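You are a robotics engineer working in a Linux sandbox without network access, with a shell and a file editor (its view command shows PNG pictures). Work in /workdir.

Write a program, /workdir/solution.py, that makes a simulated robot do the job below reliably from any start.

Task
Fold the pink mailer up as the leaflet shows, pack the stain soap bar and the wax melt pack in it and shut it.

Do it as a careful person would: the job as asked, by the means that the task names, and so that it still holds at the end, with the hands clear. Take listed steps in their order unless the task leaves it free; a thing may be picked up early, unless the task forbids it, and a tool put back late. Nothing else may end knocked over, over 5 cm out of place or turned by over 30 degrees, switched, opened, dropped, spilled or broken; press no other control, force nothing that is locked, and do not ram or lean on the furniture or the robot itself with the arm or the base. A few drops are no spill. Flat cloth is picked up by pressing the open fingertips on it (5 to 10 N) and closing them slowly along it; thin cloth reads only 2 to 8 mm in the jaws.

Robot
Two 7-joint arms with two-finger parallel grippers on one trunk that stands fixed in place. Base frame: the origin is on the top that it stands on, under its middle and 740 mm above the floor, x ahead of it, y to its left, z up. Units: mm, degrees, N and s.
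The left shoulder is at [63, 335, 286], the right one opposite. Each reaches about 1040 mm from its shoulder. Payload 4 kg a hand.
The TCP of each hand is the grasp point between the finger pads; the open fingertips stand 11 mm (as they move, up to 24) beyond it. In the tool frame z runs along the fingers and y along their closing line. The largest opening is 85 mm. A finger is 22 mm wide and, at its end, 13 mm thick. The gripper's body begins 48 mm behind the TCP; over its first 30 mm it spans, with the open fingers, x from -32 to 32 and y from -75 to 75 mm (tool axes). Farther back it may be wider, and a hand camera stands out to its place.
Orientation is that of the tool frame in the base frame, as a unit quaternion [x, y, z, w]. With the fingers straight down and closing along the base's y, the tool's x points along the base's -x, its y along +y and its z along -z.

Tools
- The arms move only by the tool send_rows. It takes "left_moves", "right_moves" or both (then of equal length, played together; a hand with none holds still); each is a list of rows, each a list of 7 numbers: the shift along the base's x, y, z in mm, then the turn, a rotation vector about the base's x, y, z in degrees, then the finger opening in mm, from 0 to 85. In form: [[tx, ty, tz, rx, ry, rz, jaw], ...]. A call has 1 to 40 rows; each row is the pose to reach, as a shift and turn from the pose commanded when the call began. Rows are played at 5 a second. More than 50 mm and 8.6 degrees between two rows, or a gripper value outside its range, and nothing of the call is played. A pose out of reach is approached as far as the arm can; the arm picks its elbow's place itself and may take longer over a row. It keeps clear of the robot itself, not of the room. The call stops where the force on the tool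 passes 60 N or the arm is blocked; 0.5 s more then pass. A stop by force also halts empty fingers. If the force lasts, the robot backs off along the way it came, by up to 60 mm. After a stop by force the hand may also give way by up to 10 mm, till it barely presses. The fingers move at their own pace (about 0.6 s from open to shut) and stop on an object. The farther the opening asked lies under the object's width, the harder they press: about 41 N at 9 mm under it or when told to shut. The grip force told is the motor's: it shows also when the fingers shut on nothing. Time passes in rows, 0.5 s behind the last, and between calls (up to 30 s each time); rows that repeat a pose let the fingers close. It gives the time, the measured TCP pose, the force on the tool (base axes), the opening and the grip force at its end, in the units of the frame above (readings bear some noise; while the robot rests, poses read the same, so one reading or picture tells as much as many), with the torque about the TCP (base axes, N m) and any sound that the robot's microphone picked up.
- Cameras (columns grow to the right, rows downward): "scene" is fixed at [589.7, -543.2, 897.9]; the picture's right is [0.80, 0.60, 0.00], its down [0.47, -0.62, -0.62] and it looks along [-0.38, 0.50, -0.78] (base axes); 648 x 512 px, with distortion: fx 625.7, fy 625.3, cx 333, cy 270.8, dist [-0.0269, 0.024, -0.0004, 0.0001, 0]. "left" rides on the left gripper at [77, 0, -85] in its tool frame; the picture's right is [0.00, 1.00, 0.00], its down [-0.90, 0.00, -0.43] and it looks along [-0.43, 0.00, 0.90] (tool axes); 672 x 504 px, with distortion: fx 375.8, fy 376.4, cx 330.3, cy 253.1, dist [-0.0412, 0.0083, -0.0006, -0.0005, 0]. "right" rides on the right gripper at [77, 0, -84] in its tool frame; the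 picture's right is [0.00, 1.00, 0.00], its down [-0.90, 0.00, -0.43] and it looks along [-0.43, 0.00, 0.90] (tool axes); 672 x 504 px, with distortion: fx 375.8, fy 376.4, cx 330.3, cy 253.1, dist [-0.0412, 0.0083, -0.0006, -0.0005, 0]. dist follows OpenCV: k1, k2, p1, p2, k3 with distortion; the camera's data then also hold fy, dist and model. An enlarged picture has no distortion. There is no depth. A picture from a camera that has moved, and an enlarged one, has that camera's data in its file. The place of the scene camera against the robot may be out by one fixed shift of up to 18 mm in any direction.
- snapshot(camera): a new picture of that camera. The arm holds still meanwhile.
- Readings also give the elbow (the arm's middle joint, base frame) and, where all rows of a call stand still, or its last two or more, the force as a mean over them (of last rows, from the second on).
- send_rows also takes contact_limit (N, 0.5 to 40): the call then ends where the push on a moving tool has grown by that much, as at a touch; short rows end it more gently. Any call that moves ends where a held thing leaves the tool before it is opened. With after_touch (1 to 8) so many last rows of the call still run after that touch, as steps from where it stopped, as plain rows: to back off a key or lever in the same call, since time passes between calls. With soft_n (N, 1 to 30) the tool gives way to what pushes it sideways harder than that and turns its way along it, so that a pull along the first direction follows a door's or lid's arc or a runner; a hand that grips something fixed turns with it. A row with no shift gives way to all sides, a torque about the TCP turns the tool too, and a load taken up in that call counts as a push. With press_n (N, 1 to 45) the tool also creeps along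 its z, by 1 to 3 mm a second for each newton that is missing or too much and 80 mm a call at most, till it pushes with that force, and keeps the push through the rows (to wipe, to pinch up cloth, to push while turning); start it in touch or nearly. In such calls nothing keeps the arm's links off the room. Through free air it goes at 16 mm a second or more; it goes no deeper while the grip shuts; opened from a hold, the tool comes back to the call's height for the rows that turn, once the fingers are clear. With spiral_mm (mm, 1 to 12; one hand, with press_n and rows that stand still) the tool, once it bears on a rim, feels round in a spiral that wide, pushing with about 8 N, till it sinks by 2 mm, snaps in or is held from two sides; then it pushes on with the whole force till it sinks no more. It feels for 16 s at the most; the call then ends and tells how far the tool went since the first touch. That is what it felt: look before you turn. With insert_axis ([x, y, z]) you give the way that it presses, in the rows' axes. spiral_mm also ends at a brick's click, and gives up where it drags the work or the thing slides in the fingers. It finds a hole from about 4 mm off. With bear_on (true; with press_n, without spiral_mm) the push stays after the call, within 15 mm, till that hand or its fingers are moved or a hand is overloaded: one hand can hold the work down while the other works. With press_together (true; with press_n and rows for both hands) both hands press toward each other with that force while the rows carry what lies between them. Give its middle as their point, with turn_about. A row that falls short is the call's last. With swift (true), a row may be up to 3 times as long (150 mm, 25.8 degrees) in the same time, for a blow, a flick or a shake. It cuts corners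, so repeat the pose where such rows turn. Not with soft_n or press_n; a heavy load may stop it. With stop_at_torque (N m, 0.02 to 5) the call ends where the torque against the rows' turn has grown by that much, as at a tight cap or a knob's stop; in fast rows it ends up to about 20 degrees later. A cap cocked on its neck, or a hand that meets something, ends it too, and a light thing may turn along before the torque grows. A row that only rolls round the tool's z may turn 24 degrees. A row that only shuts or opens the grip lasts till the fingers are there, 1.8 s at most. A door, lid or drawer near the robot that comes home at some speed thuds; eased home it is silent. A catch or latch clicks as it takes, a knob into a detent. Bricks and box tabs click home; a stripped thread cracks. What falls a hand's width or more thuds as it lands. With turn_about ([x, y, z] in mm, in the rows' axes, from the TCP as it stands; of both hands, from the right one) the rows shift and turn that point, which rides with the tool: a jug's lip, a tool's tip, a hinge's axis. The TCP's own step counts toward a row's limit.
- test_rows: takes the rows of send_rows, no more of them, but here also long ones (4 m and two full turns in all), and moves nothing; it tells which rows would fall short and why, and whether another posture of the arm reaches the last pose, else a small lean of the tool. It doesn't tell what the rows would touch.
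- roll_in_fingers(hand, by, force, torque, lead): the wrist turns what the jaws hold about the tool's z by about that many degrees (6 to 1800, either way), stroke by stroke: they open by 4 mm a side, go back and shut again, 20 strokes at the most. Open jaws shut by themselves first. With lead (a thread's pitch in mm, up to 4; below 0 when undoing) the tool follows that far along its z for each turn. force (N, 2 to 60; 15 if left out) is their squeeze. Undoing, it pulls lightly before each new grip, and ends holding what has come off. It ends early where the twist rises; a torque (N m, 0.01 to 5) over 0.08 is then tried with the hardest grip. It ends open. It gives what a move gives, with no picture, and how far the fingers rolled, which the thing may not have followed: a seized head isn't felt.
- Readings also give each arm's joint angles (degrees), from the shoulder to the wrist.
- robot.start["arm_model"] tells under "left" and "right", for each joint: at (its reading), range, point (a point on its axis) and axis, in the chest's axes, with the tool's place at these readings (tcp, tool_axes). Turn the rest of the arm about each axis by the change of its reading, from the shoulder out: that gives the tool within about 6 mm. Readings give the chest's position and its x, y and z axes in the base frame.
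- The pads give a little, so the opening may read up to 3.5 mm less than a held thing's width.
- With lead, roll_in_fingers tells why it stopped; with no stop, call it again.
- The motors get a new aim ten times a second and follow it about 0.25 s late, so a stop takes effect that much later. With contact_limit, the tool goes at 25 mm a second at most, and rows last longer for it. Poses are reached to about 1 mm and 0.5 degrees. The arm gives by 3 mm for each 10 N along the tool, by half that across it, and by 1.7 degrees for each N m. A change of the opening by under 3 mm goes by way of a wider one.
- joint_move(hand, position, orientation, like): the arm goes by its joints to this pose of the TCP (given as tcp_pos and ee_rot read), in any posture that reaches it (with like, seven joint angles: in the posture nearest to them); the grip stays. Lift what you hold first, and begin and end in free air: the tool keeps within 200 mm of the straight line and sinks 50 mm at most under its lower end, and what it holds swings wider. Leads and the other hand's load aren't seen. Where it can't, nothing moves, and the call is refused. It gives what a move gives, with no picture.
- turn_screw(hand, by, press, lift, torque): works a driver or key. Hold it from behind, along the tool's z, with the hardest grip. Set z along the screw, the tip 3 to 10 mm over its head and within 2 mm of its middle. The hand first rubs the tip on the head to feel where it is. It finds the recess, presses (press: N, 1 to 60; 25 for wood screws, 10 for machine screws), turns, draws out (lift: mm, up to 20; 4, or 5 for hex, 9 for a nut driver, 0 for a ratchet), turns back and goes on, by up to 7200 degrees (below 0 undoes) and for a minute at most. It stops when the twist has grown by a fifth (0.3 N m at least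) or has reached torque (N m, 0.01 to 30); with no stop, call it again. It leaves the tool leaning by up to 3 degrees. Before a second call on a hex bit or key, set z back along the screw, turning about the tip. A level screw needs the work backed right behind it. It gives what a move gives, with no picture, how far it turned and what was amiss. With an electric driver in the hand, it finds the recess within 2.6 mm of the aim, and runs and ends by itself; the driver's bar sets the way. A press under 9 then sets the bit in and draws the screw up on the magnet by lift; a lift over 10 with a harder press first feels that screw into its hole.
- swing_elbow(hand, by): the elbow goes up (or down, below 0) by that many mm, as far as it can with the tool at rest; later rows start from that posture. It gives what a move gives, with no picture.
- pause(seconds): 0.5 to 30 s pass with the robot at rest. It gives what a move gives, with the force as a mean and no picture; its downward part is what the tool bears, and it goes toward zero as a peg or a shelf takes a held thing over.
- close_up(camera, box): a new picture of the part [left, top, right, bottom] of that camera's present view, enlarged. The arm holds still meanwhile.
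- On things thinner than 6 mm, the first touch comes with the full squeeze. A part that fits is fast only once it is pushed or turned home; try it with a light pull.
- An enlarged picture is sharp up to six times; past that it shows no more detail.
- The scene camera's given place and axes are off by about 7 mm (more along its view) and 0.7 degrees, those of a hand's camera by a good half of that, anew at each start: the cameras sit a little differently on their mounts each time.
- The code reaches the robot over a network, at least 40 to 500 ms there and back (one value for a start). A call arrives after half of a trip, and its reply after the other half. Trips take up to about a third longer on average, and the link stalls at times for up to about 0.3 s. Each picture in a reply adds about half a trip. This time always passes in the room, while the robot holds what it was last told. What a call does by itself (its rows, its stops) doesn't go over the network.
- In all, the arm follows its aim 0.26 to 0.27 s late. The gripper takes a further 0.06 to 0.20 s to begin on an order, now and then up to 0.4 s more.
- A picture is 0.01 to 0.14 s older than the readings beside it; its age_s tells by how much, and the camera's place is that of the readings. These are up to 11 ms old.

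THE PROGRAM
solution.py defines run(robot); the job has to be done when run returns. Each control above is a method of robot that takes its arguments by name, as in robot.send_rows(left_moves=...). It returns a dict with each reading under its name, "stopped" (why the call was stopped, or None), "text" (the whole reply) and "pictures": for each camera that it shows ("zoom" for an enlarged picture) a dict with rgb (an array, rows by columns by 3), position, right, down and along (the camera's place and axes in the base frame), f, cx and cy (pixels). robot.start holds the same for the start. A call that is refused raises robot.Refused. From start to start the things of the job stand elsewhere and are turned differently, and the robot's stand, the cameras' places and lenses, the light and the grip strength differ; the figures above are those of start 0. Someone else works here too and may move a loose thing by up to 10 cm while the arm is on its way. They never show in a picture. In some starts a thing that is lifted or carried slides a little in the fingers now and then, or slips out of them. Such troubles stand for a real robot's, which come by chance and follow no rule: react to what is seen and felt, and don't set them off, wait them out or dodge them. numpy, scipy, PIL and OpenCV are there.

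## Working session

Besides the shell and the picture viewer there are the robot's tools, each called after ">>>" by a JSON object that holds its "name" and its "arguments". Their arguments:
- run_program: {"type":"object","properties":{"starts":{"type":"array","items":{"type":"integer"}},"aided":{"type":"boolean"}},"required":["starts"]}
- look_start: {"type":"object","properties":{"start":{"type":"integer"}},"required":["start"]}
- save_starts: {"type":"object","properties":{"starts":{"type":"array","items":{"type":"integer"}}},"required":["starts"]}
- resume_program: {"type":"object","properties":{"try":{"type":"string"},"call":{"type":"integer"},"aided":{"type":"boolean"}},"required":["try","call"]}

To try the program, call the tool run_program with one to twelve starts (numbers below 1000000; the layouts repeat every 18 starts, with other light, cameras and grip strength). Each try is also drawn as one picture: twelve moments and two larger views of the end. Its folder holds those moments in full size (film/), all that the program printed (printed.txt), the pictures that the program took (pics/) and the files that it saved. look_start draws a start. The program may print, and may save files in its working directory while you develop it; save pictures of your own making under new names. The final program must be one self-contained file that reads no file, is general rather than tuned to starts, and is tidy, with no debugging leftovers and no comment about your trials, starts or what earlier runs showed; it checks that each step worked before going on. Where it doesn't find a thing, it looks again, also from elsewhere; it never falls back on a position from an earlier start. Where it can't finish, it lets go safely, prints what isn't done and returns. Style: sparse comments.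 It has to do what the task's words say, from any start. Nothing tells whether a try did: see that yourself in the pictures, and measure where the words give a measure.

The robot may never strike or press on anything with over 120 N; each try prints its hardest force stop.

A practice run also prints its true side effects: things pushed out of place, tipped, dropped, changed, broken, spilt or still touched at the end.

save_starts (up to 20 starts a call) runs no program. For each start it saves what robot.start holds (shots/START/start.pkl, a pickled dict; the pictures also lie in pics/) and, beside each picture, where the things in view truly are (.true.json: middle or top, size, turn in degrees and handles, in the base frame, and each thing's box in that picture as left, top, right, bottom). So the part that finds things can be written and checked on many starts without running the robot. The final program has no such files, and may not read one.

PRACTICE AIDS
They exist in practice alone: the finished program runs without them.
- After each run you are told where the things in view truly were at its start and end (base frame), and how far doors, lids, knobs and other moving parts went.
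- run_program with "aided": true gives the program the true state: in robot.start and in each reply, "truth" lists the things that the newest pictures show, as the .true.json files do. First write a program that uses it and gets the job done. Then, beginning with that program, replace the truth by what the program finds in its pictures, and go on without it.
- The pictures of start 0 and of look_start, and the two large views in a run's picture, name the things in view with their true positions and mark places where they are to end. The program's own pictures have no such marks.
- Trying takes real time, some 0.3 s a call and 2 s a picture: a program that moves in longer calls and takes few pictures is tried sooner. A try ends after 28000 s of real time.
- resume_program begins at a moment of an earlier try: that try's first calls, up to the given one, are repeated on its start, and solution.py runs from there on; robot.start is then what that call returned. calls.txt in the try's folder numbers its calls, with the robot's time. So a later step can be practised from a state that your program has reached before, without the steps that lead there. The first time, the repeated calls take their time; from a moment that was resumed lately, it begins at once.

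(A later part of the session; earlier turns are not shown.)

>>> {"name": "run_program", "arguments": {"starts": [200,201,202,203,204,205,206,207,208], "aided": false}}

```text
start 200: the program ran to its end; ended at 947 s after 507 calls; force stops 0; side effects: none; picture: runs/096_start200/film.png
truly, at the start (base frame, mm): pink mailer middle [246.0, 224.0, 2.0], turned 102.0 degrees; stain soap bar middle [81.0, 579.0, 10.0], turned 163.0 degrees; pink mailer inside top [242.0, 223.0, 3.0], turned 102.0 degrees; wax melt pack middle [122.0, -31.0, 10.0], turned -111.0 degrees; pink mailer left front ear middle [357.0, 123.0, 2.0], turned to -0.0 degrees (shut 90.0, open 0.0); pink mailer left inner wall middle [286.0, 29.0, 2.0], turned to 0.0 degrees (shut 90.0, open 0.0); pink mailer left wall top middle [279.0, 63.0, 2.0], turned to 0.0 degrees (shut 90.0, open 0.0); pink mailer left outer wall middle [272.0, 97.0, 2.0], turned to -0.0 degrees (shut 90.0, open 0.0); pink mailer front wall middle [334.0, 242.0, 2.0], turned to 0.0 degrees (shut 90.0, open 0.0); pink mailer left back ear middle [183.0, 88.0, 2.0], turned to 0.0 degrees (shut 90.0, open 0.0); pink mailer back wall middle [157.0, 206.0, 2.0], turned to -0.0 degrees (shut 90.0, open 0.0); pink mailer left lid wing middle [91.0, 80.0, 2.0], turned to 0.0 degrees (shut 90.0, open 0.0); pink mailer right front ear middle [309.0, 361.0, 2.0], turned to -0.0 degrees (shut 90.0, open 0.0); pink mailer lid middle [70.0, 188.0, 2.0], turned to -0.0 degrees (shut 90.0, open 0.0); pink mailer right outer wall middle [220.0, 352.0, 2.0], turned to -0.0 degrees (shut 90.0, open 0.0)
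truly, at the end (base frame, mm): pink mailer left wall top middle [305.0, -114.0, 64.0], turned to 93.3 degrees (shut 90.0, open 0.0); pink mailer right wall top middle [292.0, 76.0, 64.0], turned to 93.9 degrees (shut 90.0, open 0.0); pink mailer left front ear middle [338.0, -112.0, 32.0], turned to 89.5 degrees (shut 90.0, open 0.0); pink mailer left outer wall middle [305.0, -118.0, 33.0], turned to 89.6 degrees (shut 90.0, open 0.0); pink mailer right front ear middle [325.0, 78.0, 32.0], turned to 89.5 degrees (shut 90.0, open 0.0); pink mailer left lid wing middle [304.0, -107.0, 39.0], turned to 89.0 degrees (shut 90.0, open 0.0); pink mailer right outer wall middle [292.0, 79.0, 33.0], turned to 89.6 degrees (shut 90.0, open 0.0); pink mailer left inner wall middle [304.0, -111.0, 33.0], turned to 86.0 degrees (shut 90.0, open 0.0); pink mailer right lid wing middle [292.0, 68.0, 39.0], turned to 89.0 degrees (shut 90.0, open 0.0); pink mailer right inner wall middle [292.0, 72.0, 33.0], turned to 85.4 degrees (shut 90.0, open 0.0); pink mailer lid middle [298.0, -19.0, 62.0], turned to 91.1 degrees (shut 90.0, open 0.0); pink mailer front wall middle [358.0, -16.0, 33.0], turned to 89.0 degrees (shut 90.0, open 0.0); pink mailer tuck flap middle [355.0, -16.0, 32.0], turned to 88.5 degrees (shut 90.0, open 0.0); pink mailer back wall middle [240.0, -23.0, 33.0], turned to 91.2 degrees (shut 90.0, open 0.0)
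truly, parts that move: pink mailer left front ear turns from 90 (shut) to 0 (open) degrees: -0 at the start, -8.1 to 172 on the way, 89.5 at the end; pink mailer left inner wall turns from 90 (shut) to 0 (open) degrees: 0 at the start, -10.9 to 109.2 on the way, 86 at the end; pink mailer left wall top turns from 90 (shut) to 0 (open) degrees: 0 at the start, -3.6 to 94.2 on the way, 93.3 at the end; pink mailer left outer wall turns from 90 (shut) to 0 (open) degrees: -0 at the start, -0.2 to 90.4 on the way, 89.6 at the end; pink mailer front wall turns from 90 (shut) to 0 (open) degrees: 0 at the start, -2.4 to 142.1 on the way, 89 at the end; pink mailer left back ear turns from 90 (shut) to 0 (open) degrees: 0 at the start, -12.2 to 172 on the way, 89.5 at the end; pink mailer back wall turns from 90 (shut) to 0 (open) degrees: -0 at the start, -0.9 to 143.4 on the way, 91.2 at the end; pink mailer left lid wing turns from 90 (shut) to 0 (open) degrees: 0 at the start, -0.5 to 103.5 on the way, 89 at the end
finding the things
making room for the mailer
raising the front and the back wall
turning the ears in
rolling the side walls
packing the goods
folding the wings and the tuck flap
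shutting the lid
The mailer is packed and shut.

start 201: the program ran to its end; ended at 931 s after 510 calls; force stops 0; side effects: none; picture: runs/096_start201/film.png
truly, at the start (base frame, mm): pink mailer middle [207.0, 242.0, 2.0], turned 71.0 degrees; stain soap bar middle [213.0, 535.0, 10.0], turned 166.0 degrees; wax melt pack middle [90.0, -93.0, 10.0], turned -126.0 degrees; pink mailer left front ear middle [253.0, 98.0, 2.0], turned to -0.0 degrees (shut 90.0, open 0.0); pink mailer right inner wall middle [271.0, 430.0, 2.0], turned to 0.0 degrees (shut 90.0, open 0.0); pink mailer right wall top middle [260.0, 398.0, 2.0], turned to 0.0 degrees (shut 90.0, open 0.0); pink mailer front wall middle [293.0, 213.0, 2.0], turned to 0.0 degrees (shut 90.0, open 0.0); pink mailer left wall top middle [155.0, 85.0, 2.0], turned to 0.0 degrees (shut 90.0, open 0.0); pink mailer left inner wall middle [144.0, 53.0, 2.0], turned to 0.0 degrees (shut 90.0, open 0.0); pink mailer left outer wall middle [166.0, 118.0, 2.0], turned to -0.0 degrees (shut 90.0, open 0.0); pink mailer right front ear middle [330.0, 328.0, 2.0], turned to -0.0 degrees (shut 90.0, open 0.0); pink mailer right outer wall middle [249.0, 365.0, 2.0], turned to -0.0 degrees (shut 90.0, open 0.0)
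truly, at the end (base frame, mm): pink mailer middle [287.0, 16.0, 2.0], turned 92.0 degrees; pink mailer left wall top middle [290.0, -79.0, 64.0], turned to 93.9 degrees (shut 90.0, open 0.0); pink mailer right wall top middle [284.0, 111.0, 64.0], turned to 94.0 degrees (shut 90.0, open 0.0); pink mailer left front ear middle [323.0, -78.0, 32.0], turned to 89.5 degrees (shut 90.0, open 0.0); pink mailer left outer wall middle [290.0, -82.0, 33.0], turned to 89.6 degrees (shut 90.0, open 0.0); pink mailer right front ear middle [317.0, 112.0, 32.0], turned to 89.5 degrees (shut 90.0, open 0.0); pink mailer left lid wing middle [289.0, -71.0, 39.0], turned to 89.0 degrees (shut 90.0, open 0.0); pink mailer right outer wall middle [284.0, 115.0, 33.0], turned to 89.6 degrees (shut 90.0, open 0.0); pink mailer left inner wall middle [290.0, -75.0, 33.0], turned to 85.4 degrees (shut 90.0, open 0.0); pink mailer right lid wing middle [284.0, 104.0, 39.0], turned to 89.0 degrees (shut 90.0, open 0.0); pink mailer right inner wall middle [284.0, 108.0, 33.0], turned to 85.4 degrees (shut 90.0, open 0.0); pink mailer lid middle [287.0, 16.0, 62.0], turned to 91.1 degrees (shut 90.0, open 0.0); pink mailer front wall middle [347.0, 18.0, 33.0], turned to 89.1 degrees (shut 90.0, open 0.0); pink mailer tuck flap middle [344.0, 18.0, 32.0], turned to 88.5 degrees (shut 90.0, open 0.0); pink mailer back wall middle [229.0, 14.0, 33.0], turned to 91.2 degrees (shut 90.0, open 0.0)
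truly, parts that move: pink mailer left front ear turns from 90 (shut) to 0 (open) degrees: -0 at the start, -8.3 to 172 on the way, 89.5 at the end; pink mailer right inner wall turns from 90 (shut) to 0 (open) degrees: 0 at the start, -11.2 to 109.5 on the way, 85.4 at the end; pink mailer right wall top turns from 90 (shut) to 0 (open) degrees: 0 at the start, -3.5 to 94.7 on the way, 94 at the end; pink mailer front wall turns from 90 (shut) to 0 (open) degrees: 0 at the start, -0.4 to 142.2 on the way, 89.1 at the end; pink mailer left wall top turns from 90 (shut) to 0 (open) degrees: 0 at the start, -3.4 to 95.8 on the way, 93.9 at the end; pink mailer left inner wall turns from 90 (shut) to 0 (open) degrees: 0 at the start, 0 to 109.8 on the way, 85.4 at the end; pink mailer left outer wall turns from 90 (shut) to 0 (open) degrees: -0 at the start, -0.3 to 90.4 on the way, 89.6 at the end; pink mailer right front ear turns from 90 (shut) to 0 (open) degrees: -0 at the start, -8.3 to 130.3 on the way, 89.5 at the end
finding the things
making room for the mailer
raising the front and the back wall
turning the ears in
rolling the side walls
packing the goods
folding the wings and the tuck flap
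shutting the lid
The mailer is packed and shut.

start 202: the program ran to its end; ended at 861 s after 509 calls; force stops 0; side effects: none; picture: runs/096_start202/film.png
truly, at the start (base frame, mm): pink mailer middle [209.0, 98.0, 2.0], turned 72.0 degrees; stain soap bar middle [224.0, 435.0, 10.0], turned 175.0 degrees; pink mailer inside top [205.0, 99.0, 3.0], turned 72.0 degrees; wax melt pack middle [269.0, -300.0, 10.0], turned -173.0 degrees; pink mailer front wall middle [295.0, 71.0, 2.0], turned to 0.0 degrees (shut 90.0, open 0.0); pink mailer left front ear middle [258.0, -44.0, 2.0], turned to -0.0 degrees (shut 90.0, open 0.0); pink mailer right front ear middle [331.0, 187.0, 2.0], turned to -0.0 degrees (shut 90.0, open 0.0); pink mailer left outer wall middle [170.0, -26.0, 2.0], turned to -0.0 degrees (shut 90.0, open 0.0); pink mailer right inner wall middle [269.0, 288.0, 2.0], turned to 0.0 degrees (shut 90.0, open 0.0); pink mailer left wall top middle [159.0, -59.0, 2.0], turned to 0.0 degrees (shut 90.0, open 0.0); pink mailer left inner wall middle [149.0, -92.0, 2.0], turned to 0.0 degrees (shut 90.0, open 0.0); pink mailer right wall top middle [259.0, 255.0, 2.0], turned to 0.0 degrees (shut 90.0, open 0.0); pink mailer right outer wall middle [248.0, 222.0, 2.0], turned to -0.0 degrees (shut 90.0, open 0.0); pink mailer back wall middle [123.0, 125.0, 2.0], turned to -0.0 degrees (shut 90.0, open 0.0); pink mailer left back ear middle [88.0, 9.0, 2.0], turned to 0.0 degrees (shut 90.0, open 0.0); pink mailer right back ear middle [160.0, 241.0, 2.0], turned to 0.0 degrees (shut 90.0, open 0.0)
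truly, at the end (base frame, mm): pink mailer left wall top middle [312.0, -108.0, 64.0], turned to 93.5 degrees (shut 90.0, open 0.0); pink mailer right wall top middle [299.0, 82.0, 64.0], turned to 94.0 degrees (shut 90.0, open 0.0); pink mailer left outer wall middle [313.0, -112.0, 33.0], turned to 89.6 degrees (shut 90.0, open 0.0); pink mailer left front ear middle [346.0, -106.0, 32.0], turned to 89.5 degrees (shut 90.0, open 0.0); pink mailer left lid wing middle [311.0, -100.0, 39.0], turned to 89.0 degrees (shut 90.0, open 0.0); pink mailer right front ear middle [333.0, 84.0, 32.0], turned to 89.5 degrees (shut 90.0, open 0.0); pink mailer left inner wall middle [312.0, -104.0, 33.0], turned to 85.9 degrees (shut 90.0, open 0.0); pink mailer right outer wall middle [299.0, 85.0, 33.0], turned to 89.6 degrees (shut 90.0, open 0.0); pink mailer right lid wing middle [299.0, 74.0, 39.0], turned to 89.0 degrees (shut 90.0, open 0.0); pink mailer right inner wall middle [300.0, 78.0, 33.0], turned to 85.4 degrees (shut 90.0, open 0.0); pink mailer lid middle [306.0, -13.0, 62.0], turned to 91.1 degrees (shut 90.0, open 0.0); pink mailer front wall middle [366.0, -9.0, 33.0], turned to 88.6 degrees (shut 90.0, open 0.0); pink mailer tuck flap middle [362.0, -9.0, 32.0], turned to 88.5 degrees (shut 90.0, open 0.0); pink mailer back wall middle [248.0, -17.0, 33.0], turned to 91.2 degrees (shut 90.0, open 0.0)
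truly, parts that move: pink mailer front wall turns from 90 (shut) to 0 (open) degrees: 0 at the start, -25.7 to 142.1 on the way, 88.6 at the end; pink mailer left front ear turns from 90 (shut) to 0 (open) degrees: -0 at the start, -8.2 to 172 on the way, 89.5 at the end; pink mailer right front ear turns from 90 (shut) to 0 (open) degrees: -0 at the start, -8.2 to 132.4 on the way, 89.5 at the end; pink mailer left outer wall turns from 90 (shut) to 0 (open) degrees: -0 at the start, -1 to 90.4 on the way, 89.6 at the end; pink mailer right inner wall turns from 90 (shut) to 0 (open) degrees: 0 at the start, -16.6 to 109.2 on the way, 85.4 at the end; pink mailer left wall top turns from 90 (shut) to 0 (open) degrees: 0 at the start, -3.5 to 101.2 on the way, 93.5 at the end; pink mailer left inner wall turns from 90 (shut) to 0 (open) degrees: 0 at the start, 0 to 110 on the way, 85.9 at the end; pink mailer right wall top turns from 90 (shut) to 0 (open) degrees: 0 at the start, -3.7 to 97.3 on the way, 94 at the end
finding the things
making room for the mailer
raising the front and the back wall
turning the ears in
rolling the side walls
packing the goods
folding the wings and the tuck flap
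shutting the lid
The mailer is packed and shut.

start 203: the program ran to its end; ended at 1123 s after 550 calls; force stops 0; side effects: none; picture: runs/096_start203/film.png
truly, at the start (base frame, mm): pink mailer middle [212.0, 4.0, 2.0], turned 62.0 degrees; pink mailer inside top [208.0, 6.0, 3.0], turned 62.0 degrees; wax melt pack middle [214.0, -266.0, 10.0], turned 76.0 degrees; pink mailer front wall middle [291.0, -38.0, 2.0], turned to 0.0 degrees (shut 90.0, open 0.0); pink mailer right inner wall middle [305.0, 180.0, 2.0], turned to 0.0 degrees (shut 90.0, open 0.0); pink mailer left front ear middle [234.0, -145.0, 2.0], turned to -0.0 degrees (shut 90.0, open 0.0); pink mailer right wall top middle [289.0, 150.0, 2.0], turned to 0.0 degrees (shut 90.0, open 0.0); pink mailer right front ear middle [347.0, 70.0, 2.0], turned to -0.0 degrees (shut 90.0, open 0.0); pink mailer right outer wall middle [272.0, 119.0, 2.0], turned to -0.0 degrees (shut 90.0, open 0.0); pink mailer right back ear middle [190.0, 153.0, 2.0], turned to 0.0 degrees (shut 90.0, open 0.0); pink mailer left outer wall middle [151.0, -111.0, 2.0], turned to -0.0 degrees (shut 90.0, open 0.0); pink mailer left wall top middle [135.0, -141.0, 2.0], turned to 0.0 degrees (shut 90.0, open 0.0); pink mailer left inner wall middle [118.0, -172.0, 2.0], turned to 0.0 degrees (shut 90.0, open 0.0); pink mailer right lid wing middle [104.0, 186.0, 2.0], turned to 0.0 degrees (shut 90.0, open 0.0)
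truly, at the end (base frame, mm): pink mailer middle [303.0, -19.0, 2.0], turned 94.0 degrees; pink mailer right wall top middle [297.0, 76.0, 64.0], turned to 94.0 degrees (shut 90.0, open 0.0); pink mailer left wall top middle [309.0, -114.0, 64.0], turned to 93.7 degrees (shut 90.0, open 0.0); pink mailer right outer wall middle [296.0, 79.0, 33.0], turned to 89.6 degrees (shut 90.0, open 0.0); pink mailer left outer wall middle [309.0, -117.0, 33.0], turned to 89.6 degrees (shut 90.0, open 0.0); pink mailer right front ear middle [330.0, 78.0, 32.0], turned to 89.5 degrees (shut 90.0, open 0.0); pink mailer left front ear middle [342.0, -112.0, 32.0], turned to 89.5 degrees (shut 90.0, open 0.0); pink mailer right lid wing middle [297.0, 68.0, 39.0], turned to 89.0 degrees (shut 90.0, open 0.0); pink mailer left lid wing middle [308.0, -106.0, 39.0], turned to 89.0 degrees (shut 90.0, open 0.0); pink mailer right inner wall middle [297.0, 72.0, 33.0], turned to 85.3 degrees (shut 90.0, open 0.0); pink mailer left inner wall middle [308.0, -110.0, 33.0], turned to 85.6 degrees (shut 90.0, open 0.0); pink mailer lid middle [302.0, -19.0, 62.0], turned to 91.1 degrees (shut 90.0, open 0.0); pink mailer front wall middle [362.0, -15.0, 33.0], turned to 89.1 degrees (shut 90.0, open 0.0); pink mailer tuck flap middle [359.0, -16.0, 32.0], turned to 88.5 degrees (shut 90.0, open 0.0); pink mailer back wall middle [245.0, -23.0, 33.0], turned to 91.2 degrees (shut 90.0, open 0.0)
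truly, parts that move: pink mailer front wall turns from 90 (shut) to 0 (open) degrees: 0 at the start, -1.7 to 142.2 on the way, 89.1 at the end; pink mailer right inner wall turns from 90 (shut) to 0 (open) degrees: 0 at the start, -7.5 to 108.7 on the way, 85.3 at the end; pink mailer left front ear turns from 90 (shut) to 0 (open) degrees: -0 at the start, -8.2 to 172 on the way, 89.5 at the end; pink mailer right wall top turns from 90 (shut) to 0 (open) degrees: 0 at the start, -3.1 to 97.9 on the way, 94 at the end; pink mailer right front ear turns from 90 (shut) to 0 (open) degrees: -0 at the start, -8.2 to 134.3 on the way, 89.5 at the end; pink mailer right outer wall turns from 90 (shut) to 0 (open) degrees: -0 at the start, -0.1 to 90.4 on the way, 89.6 at the end; pink mailer right back ear turns from 90 (shut) to 0 (open) degrees: 0 at the start, -14.4 to 133.8 on the way, 89.5 at the end; pink mailer left outer wall turns from 90 (shut) to 0 (open) degrees: -0 at the start, -2.1 to 90.4 on the way, 89.6 at the end
finding the things
making room for the mailer
raising the front and the back wall
turning the ears in
rolling the side walls
packing the goods
folding the wings and the tuck flap
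shutting the lid
The mailer is packed and shut.

start 204: the program ran to its end; ended at 1053 s after 637 calls; force stops 0; side effects: none; picture: runs/096_start204/film.png
truly, at the start (base frame, mm): pink mailer middle [258.0, -431.0, 2.0], turned -47.0 degrees; stain soap bar middle [497.0, -502.0, 10.0], turned 24.0 degrees; pink mailer inside top [261.0, -429.0, 3.0], turned -47.0 degrees; wax melt pack middle [120.0, -111.0, 10.0], turned 130.0 degrees; pink mailer right inner wall middle [395.0, -577.0, 2.0], turned to 0.0 degrees (shut 90.0, open 0.0); leaflet middle [583.0, -130.0, 133.0], turned -38.0 degrees; pink mailer right wall top middle [371.0, -552.0, 2.0], turned to 0.0 degrees (shut 90.0, open 0.0); pink mailer right outer wall middle [347.0, -526.0, 2.0], turned to -0.0 degrees (shut 90.0, open 0.0); pink mailer right front ear middle [276.0, -581.0, 2.0], turned to -0.0 degrees (shut 90.0, open 0.0); pink mailer right back ear middle [406.0, -459.0, 2.0], turned to 0.0 degrees (shut 90.0, open 0.0); pink mailer right lid wing middle [465.0, -388.0, 2.0], turned to 0.0 degrees (shut 90.0, open 0.0); pink mailer tuck flap middle [451.0, -250.0, 2.0], turned to -0.0 degrees (shut 90.0, open 0.0); pink mailer left lid wing middle [314.0, -228.0, 2.0], turned to 0.0 degrees (shut 90.0, open 0.0); pink mailer front wall middle [192.0, -493.0, 2.0], turned to 0.0 degrees (shut 90.0, open 0.0); pink mailer back wall middle [324.0, -369.0, 2.0], turned to -0.0 degrees (shut 90.0, open 0.0); pink mailer lid middle [389.0, -308.0, 2.0], turned to -0.0 degrees (shut 90.0, open 0.0)
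truly, at the end (base frame, mm): pink mailer middle [322.0, -374.0, 2.0], turned 66.0 degrees; pink mailer left wall top middle [283.0, -461.0, 64.0], turned to 93.7 degrees (shut 90.0, open 0.0); pink mailer right wall top middle [361.0, -288.0, 64.0], turned to 93.2 degrees (shut 90.0, open 0.0); pink mailer left front ear middle [313.0, -475.0, 32.0], turned to 89.5 degrees (shut 90.0, open 0.0); pink mailer right front ear middle [391.0, -301.0, 32.0], turned to 89.5 degrees (shut 90.0, open 0.0); pink mailer left outer wall middle [281.0, -464.0, 33.0], turned to 89.6 degrees (shut 90.0, open 0.0); pink mailer right outer wall middle [362.0, -285.0, 33.0], turned to 89.6 degrees (shut 90.0, open 0.0); pink mailer left lid wing middle [285.0, -454.0, 39.0], turned to 89.0 degrees (shut 90.0, open 0.0); pink mailer right lid wing middle [357.0, -295.0, 39.0], turned to 89.0 degrees (shut 90.0, open 0.0); pink mailer left inner wall middle [284.0, -458.0, 33.0], turned to 85.6 degrees (shut 90.0, open 0.0); pink mailer right inner wall middle [359.0, -291.0, 33.0], turned to 86.1 degrees (shut 90.0, open 0.0); leaflet middle [583.0, -130.0, 133.0], turned -38.0 degrees; pink mailer lid middle [322.0, -374.0, 62.0], turned to 91.1 degrees (shut 90.0, open 0.0); pink mailer front wall middle [376.0, -399.0, 33.0], turned to 89.1 degrees (shut 90.0, open 0.0); pink mailer tuck flap middle [373.0, -398.0, 32.0], turned to 88.5 degrees (shut 90.0, open 0.0); pink mailer back wall middle [269.0, -350.0, 33.0], turned to 91.2 degrees (shut 90.0, open 0.0)
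truly, parts that move: pink mailer right inner wall turns from 90 (shut) to 0 (open) degrees: 0 at the start, -11.9 to 109.3 on the way, 86.1 at the end; pink mailer right wall top turns from 90 (shut) to 0 (open) degrees: 0 at the start, -3.6 to 95.3 on the way, 93.2 at the end; pink mailer right outer wall turns from 90 (shut) to 0 (open) degrees: -0 at the start, -0.5 to 90.5 on the way, 89.6 at the end; pink mailer right front ear turns from 90 (shut) to 0 (open) degrees: -0 at the start, -7.4 to 131.6 on the way, 89.5 at the end; pink mailer right back ear turns from 90 (shut) to 0 (open) degrees: 0 at the start, -12.5 to 130.9 on the way, 89.5 at the end; pink mailer right lid wing turns from 90 (shut) to 0 (open) degrees: 0 at the start, 0 to 103.6 on the way, 89 at the end; pink mailer tuck flap turns from 90 (shut) to 0 (open) degrees: -0 at the start, -0 to 112.6 on the way, 88.5 at the end; pink mailer left lid wing turns from 90 (shut) to 0 (open) degrees: 0 at the start, 0 to 103.9 on the way, 89 at the end
finding the things
making room for the mailer
raising the front and the back wall
turning the ears in
rolling the side walls
packing the goods
folding the wings and the tuck flap
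shutting the lid
The mailer is packed and shut.

start 205: the program ran to its end; ended at 1193 s after 655 calls; force stops 0; side effects: none; picture: runs/096_start205/film.png
truly, at the start (base frame, mm): pink mailer middle [45.0, 167.0, 2.0], turned -93.0 degrees; stain soap bar middle [143.0, -221.0, 10.0], turned -158.0 degrees; wax melt pack middle [239.0, 470.0, 10.0], turned -9.0 degrees; pen pot middle [530.0, 750.0, 49.0], turned -82.0 degrees; leaflet middle [435.0, 266.0, 133.0], turned -88.0 degrees; pink mailer tuck flap middle [310.0, 154.0, 2.0], turned to -0.0 degrees (shut 90.0, open 0.0); pink mailer right lid wing middle [220.0, 48.0, 2.0], turned to 0.0 degrees (shut 90.0, open 0.0); pink mailer lid middle [225.0, 158.0, 2.0], turned to -0.0 degrees (shut 90.0, open 0.0); pink mailer right back ear middle [128.0, 42.0, 2.0], turned to 0.0 degrees (shut 90.0, open 0.0); pink mailer back wall middle [136.0, 163.0, 2.0], turned to -0.0 degrees (shut 90.0, open 0.0); pink mailer left lid wing middle [231.0, 268.0, 2.0], turned to 0.0 degrees (shut 90.0, open 0.0)
truly, at the end (base frame, mm): pink mailer middle [292.0, -190.0, 2.0], turned 95.0 degrees; pink mailer right wall top middle [284.0, -95.0, 64.0], turned to 93.2 degrees (shut 90.0, open 0.0); pink mailer left wall top middle [301.0, -284.0, 64.0], turned to 93.8 degrees (shut 90.0, open 0.0); pink mailer left front ear middle [334.0, -281.0, 32.0], turned to 89.5 degrees (shut 90.0, open 0.0); pink mailer right outer wall middle [284.0, -91.0, 33.0], turned to 89.6 degrees (shut 90.0, open 0.0); pink mailer right front ear middle [317.0, -92.0, 32.0], turned to 89.5 degrees (shut 90.0, open 0.0); pink mailer left outer wall middle [301.0, -288.0, 33.0], turned to 89.6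 degrees (shut 90.0, open 0.0); pink mailer right lid wing middle [284.0, -103.0, 39.0], turned to 89.0 degrees (shut 90.0, open 0.0); pink mailer left lid wing middle [300.0, -277.0, 39.0], turned to 89.0 degrees (shut 90.0, open 0.0); pink mailer right inner wall middle [284.0, -99.0, 33.0], turned to 86.1 degrees (shut 90.0, open 0.0); pink mailer left inner wall middle [301.0, -281.0, 33.0], turned to 85.5 degrees (shut 90.0, open 0.0); pink mailer lid middle [292.0, -190.0, 62.0], turned to 91.1 degrees (shut 90.0, open 0.0); pink mailer front wall middle [352.0, -184.0, 33.0], turned to 89.1 degrees (shut 90.0, open 0.0); pink mailer tuck flap middle [349.0, -184.0, 32.0], turned to 88.5 degrees (shut 90.0, open 0.0); pink mailer back wall middle [234.0, -195.0, 33.0], turned to 91.2 degrees (shut 90.0, open 0.0); leaflet middle [436.0, 266.0, 133.0], turned -88.0 degrees
truly, parts that move: pink mailer tuck flap turns from 90 (shut) to 0 (open) degrees: -0 at the start, -0 to 112 on the way, 88.5 at the end; pink mailer right lid wing turns from 90 (shut) to 0 (open) degrees: 0 at the start, 0 to 102.5 on the way, 89 at the end; pink mailer lid turns from 90 (shut) to 0 (open) degrees: -0 at the start, -15.7 to 91.1 on the way, 91.1 at the end; pink mailer right back ear turns from 90 (shut) to 0 (open) degrees: 0 at the start, -10.8 to 131.6 on the way, 89.5 at the end; pink mailer back wall turns from 90 (shut) to 0 (open) degrees: -0 at the start, -0.1 to 142.4 on the way, 91.2 at the end; pink mailer left lid wing turns from 90 (shut) to 0 (open) degrees: 0 at the start, -0.1 to 103.2 on the way, 89 at the end; pink mailer left back ear turns from 90 (shut) to 0 (open) degrees: 0 at the start, -10.7 to 172 on the way, 89.5 at the end; pink mailer right outer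 wall turns from 90 (shut) to 0 (open) degrees: -0 at the start, -0.4 to 90.4 on the way, 89.6 at the end
finding the things
making room for the mailer
raising the front and the back wall
turning the ears in
rolling the side walls
packing the goods
folding the wings and the tuck flap
shutting the lid
The mailer is packed and shut.

start 206: the program ran to its end; ended at 879 s after 515 calls; force stops 0; side effects: none; picture: runs/096_start206/film.png
truly, at the start (base frame, mm): pink mailer middle [192.0, 155.0, 2.0], turned 69.0 degrees; stain soap bar middle [170.0, 616.0, 10.0], turned 94.0 degrees; pink mailer inside top [189.0, 156.0, 3.0], turned 69.0 degrees; wax melt pack middle [290.0, -133.0, 10.0], turned 52.0 degrees; pink mailer left front ear middle [232.0, 10.0, 2.0], turned to -0.0 degrees (shut 90.0, open 0.0); pink mailer front wall middle [277.0, 123.0, 2.0], turned to 0.0 degrees (shut 90.0, open 0.0); pink mailer left outer wall middle [146.0, 34.0, 2.0], turned to -0.0 degrees (shut 90.0, open 0.0); pink mailer right front ear middle [319.0, 236.0, 2.0], turned to -0.0 degrees (shut 90.0, open 0.0); pink mailer left wall top middle [133.0, 1.0, 2.0], turned to 0.0 degrees (shut 90.0, open 0.0); pink mailer left inner wall middle [121.0, -31.0, 2.0], turned to 0.0 degrees (shut 90.0, open 0.0); pink mailer right outer wall middle [239.0, 276.0, 2.0], turned to -0.0 degrees (shut 90.0, open 0.0); pink mailer left back ear middle [66.0, 74.0, 2.0], turned to 0.0 degrees (shut 90.0, open 0.0); pink mailer back wall middle [108.0, 188.0, 2.0], turned to -0.0 degrees (shut 90.0, open 0.0); pink mailer right wall top middle [252.0, 309.0, 2.0], turned to 0.0 degrees (shut 90.0, open 0.0)
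truly, at the end (base frame, mm): pink mailer right wall top middle [303.0, 78.0, 64.0], turned to 94.1 degrees (shut 90.0, open 0.0); pink mailer left wall top middle [318.0, -112.0, 64.0], turned to 93.6 degrees (shut 90.0, open 0.0); pink mailer right outer wall middle [302.0, 81.0, 33.0], turned to 89.6 degrees (shut 90.0, open 0.0); pink mailer right front ear middle [336.0, 80.0, 32.0], turned to 89.5 degrees (shut 90.0, open 0.0); pink mailer right lid wing middle [303.0, 70.0, 39.0], turned to 89.0 degrees (shut 90.0, open 0.0); pink mailer left outer wall middle [319.0, -115.0, 33.0], turned to 89.6 degrees (shut 90.0, open 0.0); pink mailer left front ear middle [351.0, -109.0, 32.0], turned to 89.5 degrees (shut 90.0, open 0.0); pink mailer right inner wall middle [303.0, 74.0, 33.0], turned to 85.3 degrees (shut 90.0, open 0.0); pink mailer left lid wing middle [317.0, -104.0, 39.0], turned to 89.0 degrees (shut 90.0, open 0.0); pink mailer left inner wall middle [318.0, -108.0, 33.0], turned to 85.7 degrees (shut 90.0, open 0.0); pink mailer lid middle [310.0, -17.0, 62.0], turned to 91.1 degrees (shut 90.0, open 0.0); pink mailer front wall middle [370.0, -12.0, 33.0], turned to 89.1 degrees (shut 90.0, open 0.0); pink mailer tuck flap middle [367.0, -13.0, 32.0], turned to 88.5 degrees (shut 90.0, open 0.0); pink mailer back wall middle [252.0, -22.0, 33.0], turned to 91.2 degrees (shut 90.0, open 0.0)
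truly, parts that move: pink mailer left front ear turns from 90 (shut) to 0 (open) degrees: -0 at the start, -8.4 to 172 on the way, 89.5 at the end; pink mailer front wall turns from 90 (shut) to 0 (open) degrees: 0 at the start, -0.8 to 142.4 on the way, 89.1 at the end; pink mailer left outer wall turns from 90 (shut) to 0 (open) degrees: -0 at the start, -0.3 to 90.4 on the way, 89.6 at the end; pink mailer right front ear turns from 90 (shut) to 0 (open) degrees: -0 at the start, -8.4 to 132.5 on the way, 89.5 at the end; pink mailer left wall top turns from 90 (shut) to 0 (open) degrees: 0 at the start, -3.7 to 94.7 on the way, 93.6 at the end; pink mailer left inner wall turns from 90 (shut) to 0 (open) degrees: 0 at the start, 0 to 110.2 on the way, 85.7 at the end; pink mailer right outer wall turns from 90 (shut) to 0 (open) degrees: -0 at the start, -0.1 to 90.4 on the way, 89.6 at the end; pink mailer left back ear turns from 90 (shut) to 0 (open) degrees: 0 at the start, -12.5 to 172 on the way, 89.5 at the end
finding the things
making room for the mailer
raising the front and the back wall
turning the ears in
rolling the side walls
packing the goods
folding the wings and the tuck flap
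shutting the lid
The mailer is packed and shut.

start 207: the program ran to its end; ended at 931 s after 538 calls; force stops 0; side effects: none; picture: runs/096_start207/film.png
truly, at the start (base frame, mm): pink mailer middle [229.0, 4.0, 2.0], turned 75.0 degrees; wax melt pack middle [69.0, -220.0, 10.0], turned -32.0 degrees; pink mailer left front ear middle [283.0, -136.0, 2.0], turned to -0.0 degrees (shut 90.0, open 0.0); pink mailer right inner wall middle [281.0, 196.0, 2.0], turned to 0.0 degrees (shut 90.0, open 0.0); pink mailer front wall middle [316.0, -20.0, 2.0], turned to 0.0 degrees (shut 90.0, open 0.0); pink mailer right wall top middle [272.0, 163.0, 2.0], turned to 0.0 degrees (shut 90.0, open 0.0); pink mailer right front ear middle [346.0, 97.0, 2.0], turned to -0.0 degrees (shut 90.0, open 0.0); pink mailer right outer wall middle [263.0, 129.0, 2.0], turned to -0.0 degrees (shut 90.0, open 0.0); pink mailer left outer wall middle [195.0, -122.0, 2.0], turned to -0.0 degrees (shut 90.0, open 0.0); pink mailer left wall top middle [186.0, -155.0, 2.0], turned to 0.0 degrees (shut 90.0, open 0.0); pink mailer right back ear middle [174.0, 144.0, 2.0], turned to 0.0 degrees (shut 90.0, open 0.0); pink mailer left inner wall middle [177.0, -188.0, 2.0], turned to 0.0 degrees (shut 90.0, open 0.0)
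truly, at the end (base frame, mm): pink mailer middle [305.0, -12.0, 2.0], turned 93.0 degrees; pink mailer left wall top middle [310.0, -107.0, 64.0], turned to 93.4 degrees (shut 90.0, open 0.0); pink mailer right wall top middle [301.0, 83.0, 64.0], turned to 94.4 degrees (shut 90.0, open 0.0); pink mailer left front ear middle [343.0, -105.0, 32.0], turned to 89.5 degrees (shut 90.0, open 0.0); pink mailer left outer wall middle [310.0, -110.0, 33.0], turned to 89.6 degrees (shut 90.0, open 0.0); pink mailer right front ear middle [334.0, 85.0, 32.0], turned to 89.5 degrees (shut 90.0, open 0.0); pink mailer left lid wing middle [309.0, -99.0, 39.0], turned to 89.0 degrees (shut 90.0, open 0.0); pink mailer right outer wall middle [301.0, 87.0, 33.0], turned to 89.6 degrees (shut 90.0, open 0.0); pink mailer left inner wall middle [310.0, -103.0, 33.0], turned to 85.9 degrees (shut 90.0, open 0.0); pink mailer right lid wing middle [301.0, 75.0, 39.0], turned to 89.0 degrees (shut 90.0, open 0.0); pink mailer right inner wall middle [301.0, 79.0, 33.0], turned to 84.9 degrees (shut 90.0, open 0.0); pink mailer lid middle [305.0, -12.0, 62.0], turned to 91.1 degrees (shut 90.0, open 0.0); pink mailer front wall middle [365.0, -9.0, 33.0], turned to 88.7 degrees (shut 90.0, open 0.0); pink mailer tuck flap middle [362.0, -9.0, 32.0], turned to 88.5 degrees (shut 90.0, open 0.0); pink mailer back wall middle [247.0, -15.0, 33.0], turned to 91.2 degrees (shut 90.0, open 0.0)
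truly, parts that move: pink mailer left front ear turns from 90 (shut) to 0 (open) degrees: -0 at the start, -8.1 to 172 on the way, 89.5 at the end; pink mailer right inner wall turns from 90 (shut) to 0 (open) degrees: 0 at the start, -13.2 to 109 on the way, 84.9 at the end; pink mailer front wall turns from 90 (shut) to 0 (open) degrees: 0 at the start, -1.9 to 142.2 on the way, 88.7 at the end; pink mailer right wall top turns from 90 (shut) to 0 (open) degrees: 0 at the start, -3.5 to 94.8 on the way, 94.4 at the end; pink mailer right front ear turns from 90 (shut) to 0 (open) degrees: -0 at the start, -8.2 to 132.1 on the way, 89.5 at the end; pink mailer right outer wall turns from 90 (shut) to 0 (open) degrees: -0 at the start, -0.1 to 90.4 on the way, 89.6 at the end; pink mailer left outer wall turns from 90 (shut) to 0 (open) degrees: -0 at the start, -0.2 to 90.4 on the way, 89.6 at the end; pink mailer left wall top turns from 90 (shut) to 0 (open) degrees: 0 at the start, -3.8 to 94.7 on the way, 93.4 at the end
finding the things
making room for the mailer
raising the front and the back wall
turning the ears in
rolling the side walls
packing the goods
folding the wings and the tuck flap
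shutting the lid
The mailer is packed and shut.

start 208: the program ran to its end; ended at 894 s after 499 calls; force stops 0; side effects: none; picture: runs/096_start208/film.png
truly, at the start (base frame, mm): pink mailer middle [214.0, 93.0, 2.0], turned 112.0 degrees; stain soap bar middle [166.0, 394.0, 10.0], turned -157.0 degrees; pink mailer inside top [210.0, 92.0, 3.0], turned 112.0 degrees; wax melt pack middle [89.0, -202.0, 10.0], turned -3.0 degrees; pink mailer left front ear middle [343.0, 15.0, 2.0], turned to -0.0 degrees (shut 90.0, open 0.0); pink mailer front wall middle [298.0, 128.0, 2.0], turned to 0.0 degrees (shut 90.0, open 0.0); pink mailer left outer wall middle [264.0, -27.0, 2.0], turned to -0.0 degrees (shut 90.0, open 0.0); pink mailer left wall top middle [277.0, -59.0, 2.0], turned to 0.0 degrees (shut 90.0, open 0.0); pink mailer left inner wall middle [290.0, -91.0, 2.0], turned to 0.0 degrees (shut 90.0, open 0.0); pink mailer left back ear middle [178.0, -53.0, 2.0], turned to 0.0 degrees (shut 90.0, open 0.0); pink mailer right front ear middle [250.0, 239.0, 2.0], turned to -0.0 degrees (shut 90.0, open 0.0); pink mailer back wall middle [130.0, 59.0, 2.0], turned to -0.0 degrees (shut 90.0, open 0.0); pink mailer right outer wall middle [165.0, 213.0, 2.0], turned to -0.0 degrees (shut 90.0, open 0.0); pink mailer right wall top middle [151.0, 246.0, 2.0], turned to 0.0 degrees (shut 90.0, open 0.0); pink mailer right back ear middle [85.0, 171.0, 2.0], turned to 0.0 degrees (shut 90.0, open 0.0); pink mailer left lid wing middle [90.0, -77.0, 2.0], turned to 0.0 degrees (shut 90.0, open 0.0)
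truly, at the end (base frame, mm): pink mailer middle [302.0, -21.0, 2.0], turned 92.0 degrees; pink mailer left wall top middle [305.0, -116.0, 64.0], turned to 93.5 degrees (shut 90.0, open 0.0); pink mailer right wall top middle [299.0, 74.0, 64.0], turned to 93.5 degrees (shut 90.0, open 0.0); pink mailer left front ear middle [338.0, -115.0, 32.0], turned to 89.5 degrees (shut 90.0, open 0.0); pink mailer left outer wall middle [305.0, -119.0, 33.0], turned to 89.6 degrees (shut 90.0, open 0.0); pink mailer left lid wing middle [304.0, -108.0, 39.0], turned to 89.0 degrees (shut 90.0, open 0.0); pink mailer right front ear middle [332.0, 75.0, 32.0], turned to 89.5 degrees (shut 90.0, open 0.0); pink mailer left inner wall middle [304.0, -112.0, 33.0], turned to 85.8 degrees (shut 90.0, open 0.0); pink mailer right outer wall middle [299.0, 78.0, 33.0], turned to 89.6 degrees (shut 90.0, open 0.0); pink mailer right lid wing middle [299.0, 67.0, 39.0], turned to 89.0 degrees (shut 90.0, open 0.0); pink mailer right inner wall middle [299.0, 71.0, 33.0], turned to 85.8 degrees (shut 90.0, open 0.0); pink mailer lid middle [302.0, -21.0, 62.0], turned to 91.1 degrees (shut 90.0, open 0.0); pink mailer front wall middle [361.0, -19.0, 33.0], turned to 89.1 degrees (shut 90.0, open 0.0); pink mailer tuck flap middle [358.0, -19.0, 32.0], turned to 88.5 degrees (shut 90.0, open 0.0); pink mailer back wall middle [244.0, -22.0, 33.0], turned to 91.2 degrees (shut 90.0, open 0.0)
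truly, parts that move: pink mailer left front ear turns from 90 (shut) to 0 (open) degrees: -0 at the start, -8.3 to 172 on the way, 89.5 at the end; pink mailer front wall turns from 90 (shut) to 0 (open) degrees: 0 at the start, -1.7 to 142.3 on the way, 89.1 at the end; pink mailer left outer wall turns from 90 (shut) to 0 (open) degrees: -0 at the start, -0.2 to 90.4 on the way, 89.6 at the end; pink mailer left wall top turns from 90 (shut) to 0 (open) degrees: 0 at the start, -3.7 to 97.5 on the way, 93.5 at the end; pink mailer left inner wall turns from 90 (shut) to 0 (open) degrees: 0 at the start, 0 to 111.5 on the way, 85.8 at the end; pink mailer left back ear turns from 90 (shut) to 0 (open) degrees: 0 at the start, -12.1 to 172 on the way, 89.5 at the end; pink mailer right front ear turns from 90 (shut) to 0 (open) degrees: -0 at the start, -8.3 to 131 on the way, 89.5 at the end; pink mailer back wall turns from 90 (shut) to 0 (open) degrees: -0 at the start, -0.7 to 143.3 on the way, 91.2 at the end
finding the things
making room for the mailer
raising the front and the back wall
turning the ears in
rolling the side walls
packing the goods
folding the wings and the tuck flap
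shutting the lid
The mailer is packed and shut.
```

```bash
cd /workdir && cp solution.py solution_096.py && ls runs/096_start200 runs/096_start200/film && ls runs/096_start200/pics | tail -30 && ls runs/096_start200/pics | wc -l && tail -5 runs/096_start200/calls.txt
```

```text
runs/096_start200:
calls.txt
film
film.png
pics
printed.txt
solution.py

runs/096_start200/film:
00_0s.png
01_67s.png
02_178s.png
03_283s.png
04_427s.png
05_518s.png
06_605s.png
07_699s.png
08_783s.png
09_842s.png
10_886s.png
11_947s.png
489_left.json
489_left.png
490_right.json
490_right.png
491_scene.json
491_scene.png
504_left.json
504_left.png
505_right.json
505_right.png
506_scene.json
506_scene.png
507_left.json
507_left.png
508_right.json
508_right.png
509_scene.json
509_scene.png
514_left.json
514_left.png
515_right.json
515_right.png
516_scene.json
516_scene.png
541_left.json
541_left.png
542_right.json
542_right.png
543_scene.json
543_scene.png
304
503 941.6 s send_rows
504 945.3 s pause
505 945.6 s snapshot
506 946.0 s snapshot
507 946.5 s snapshot
```

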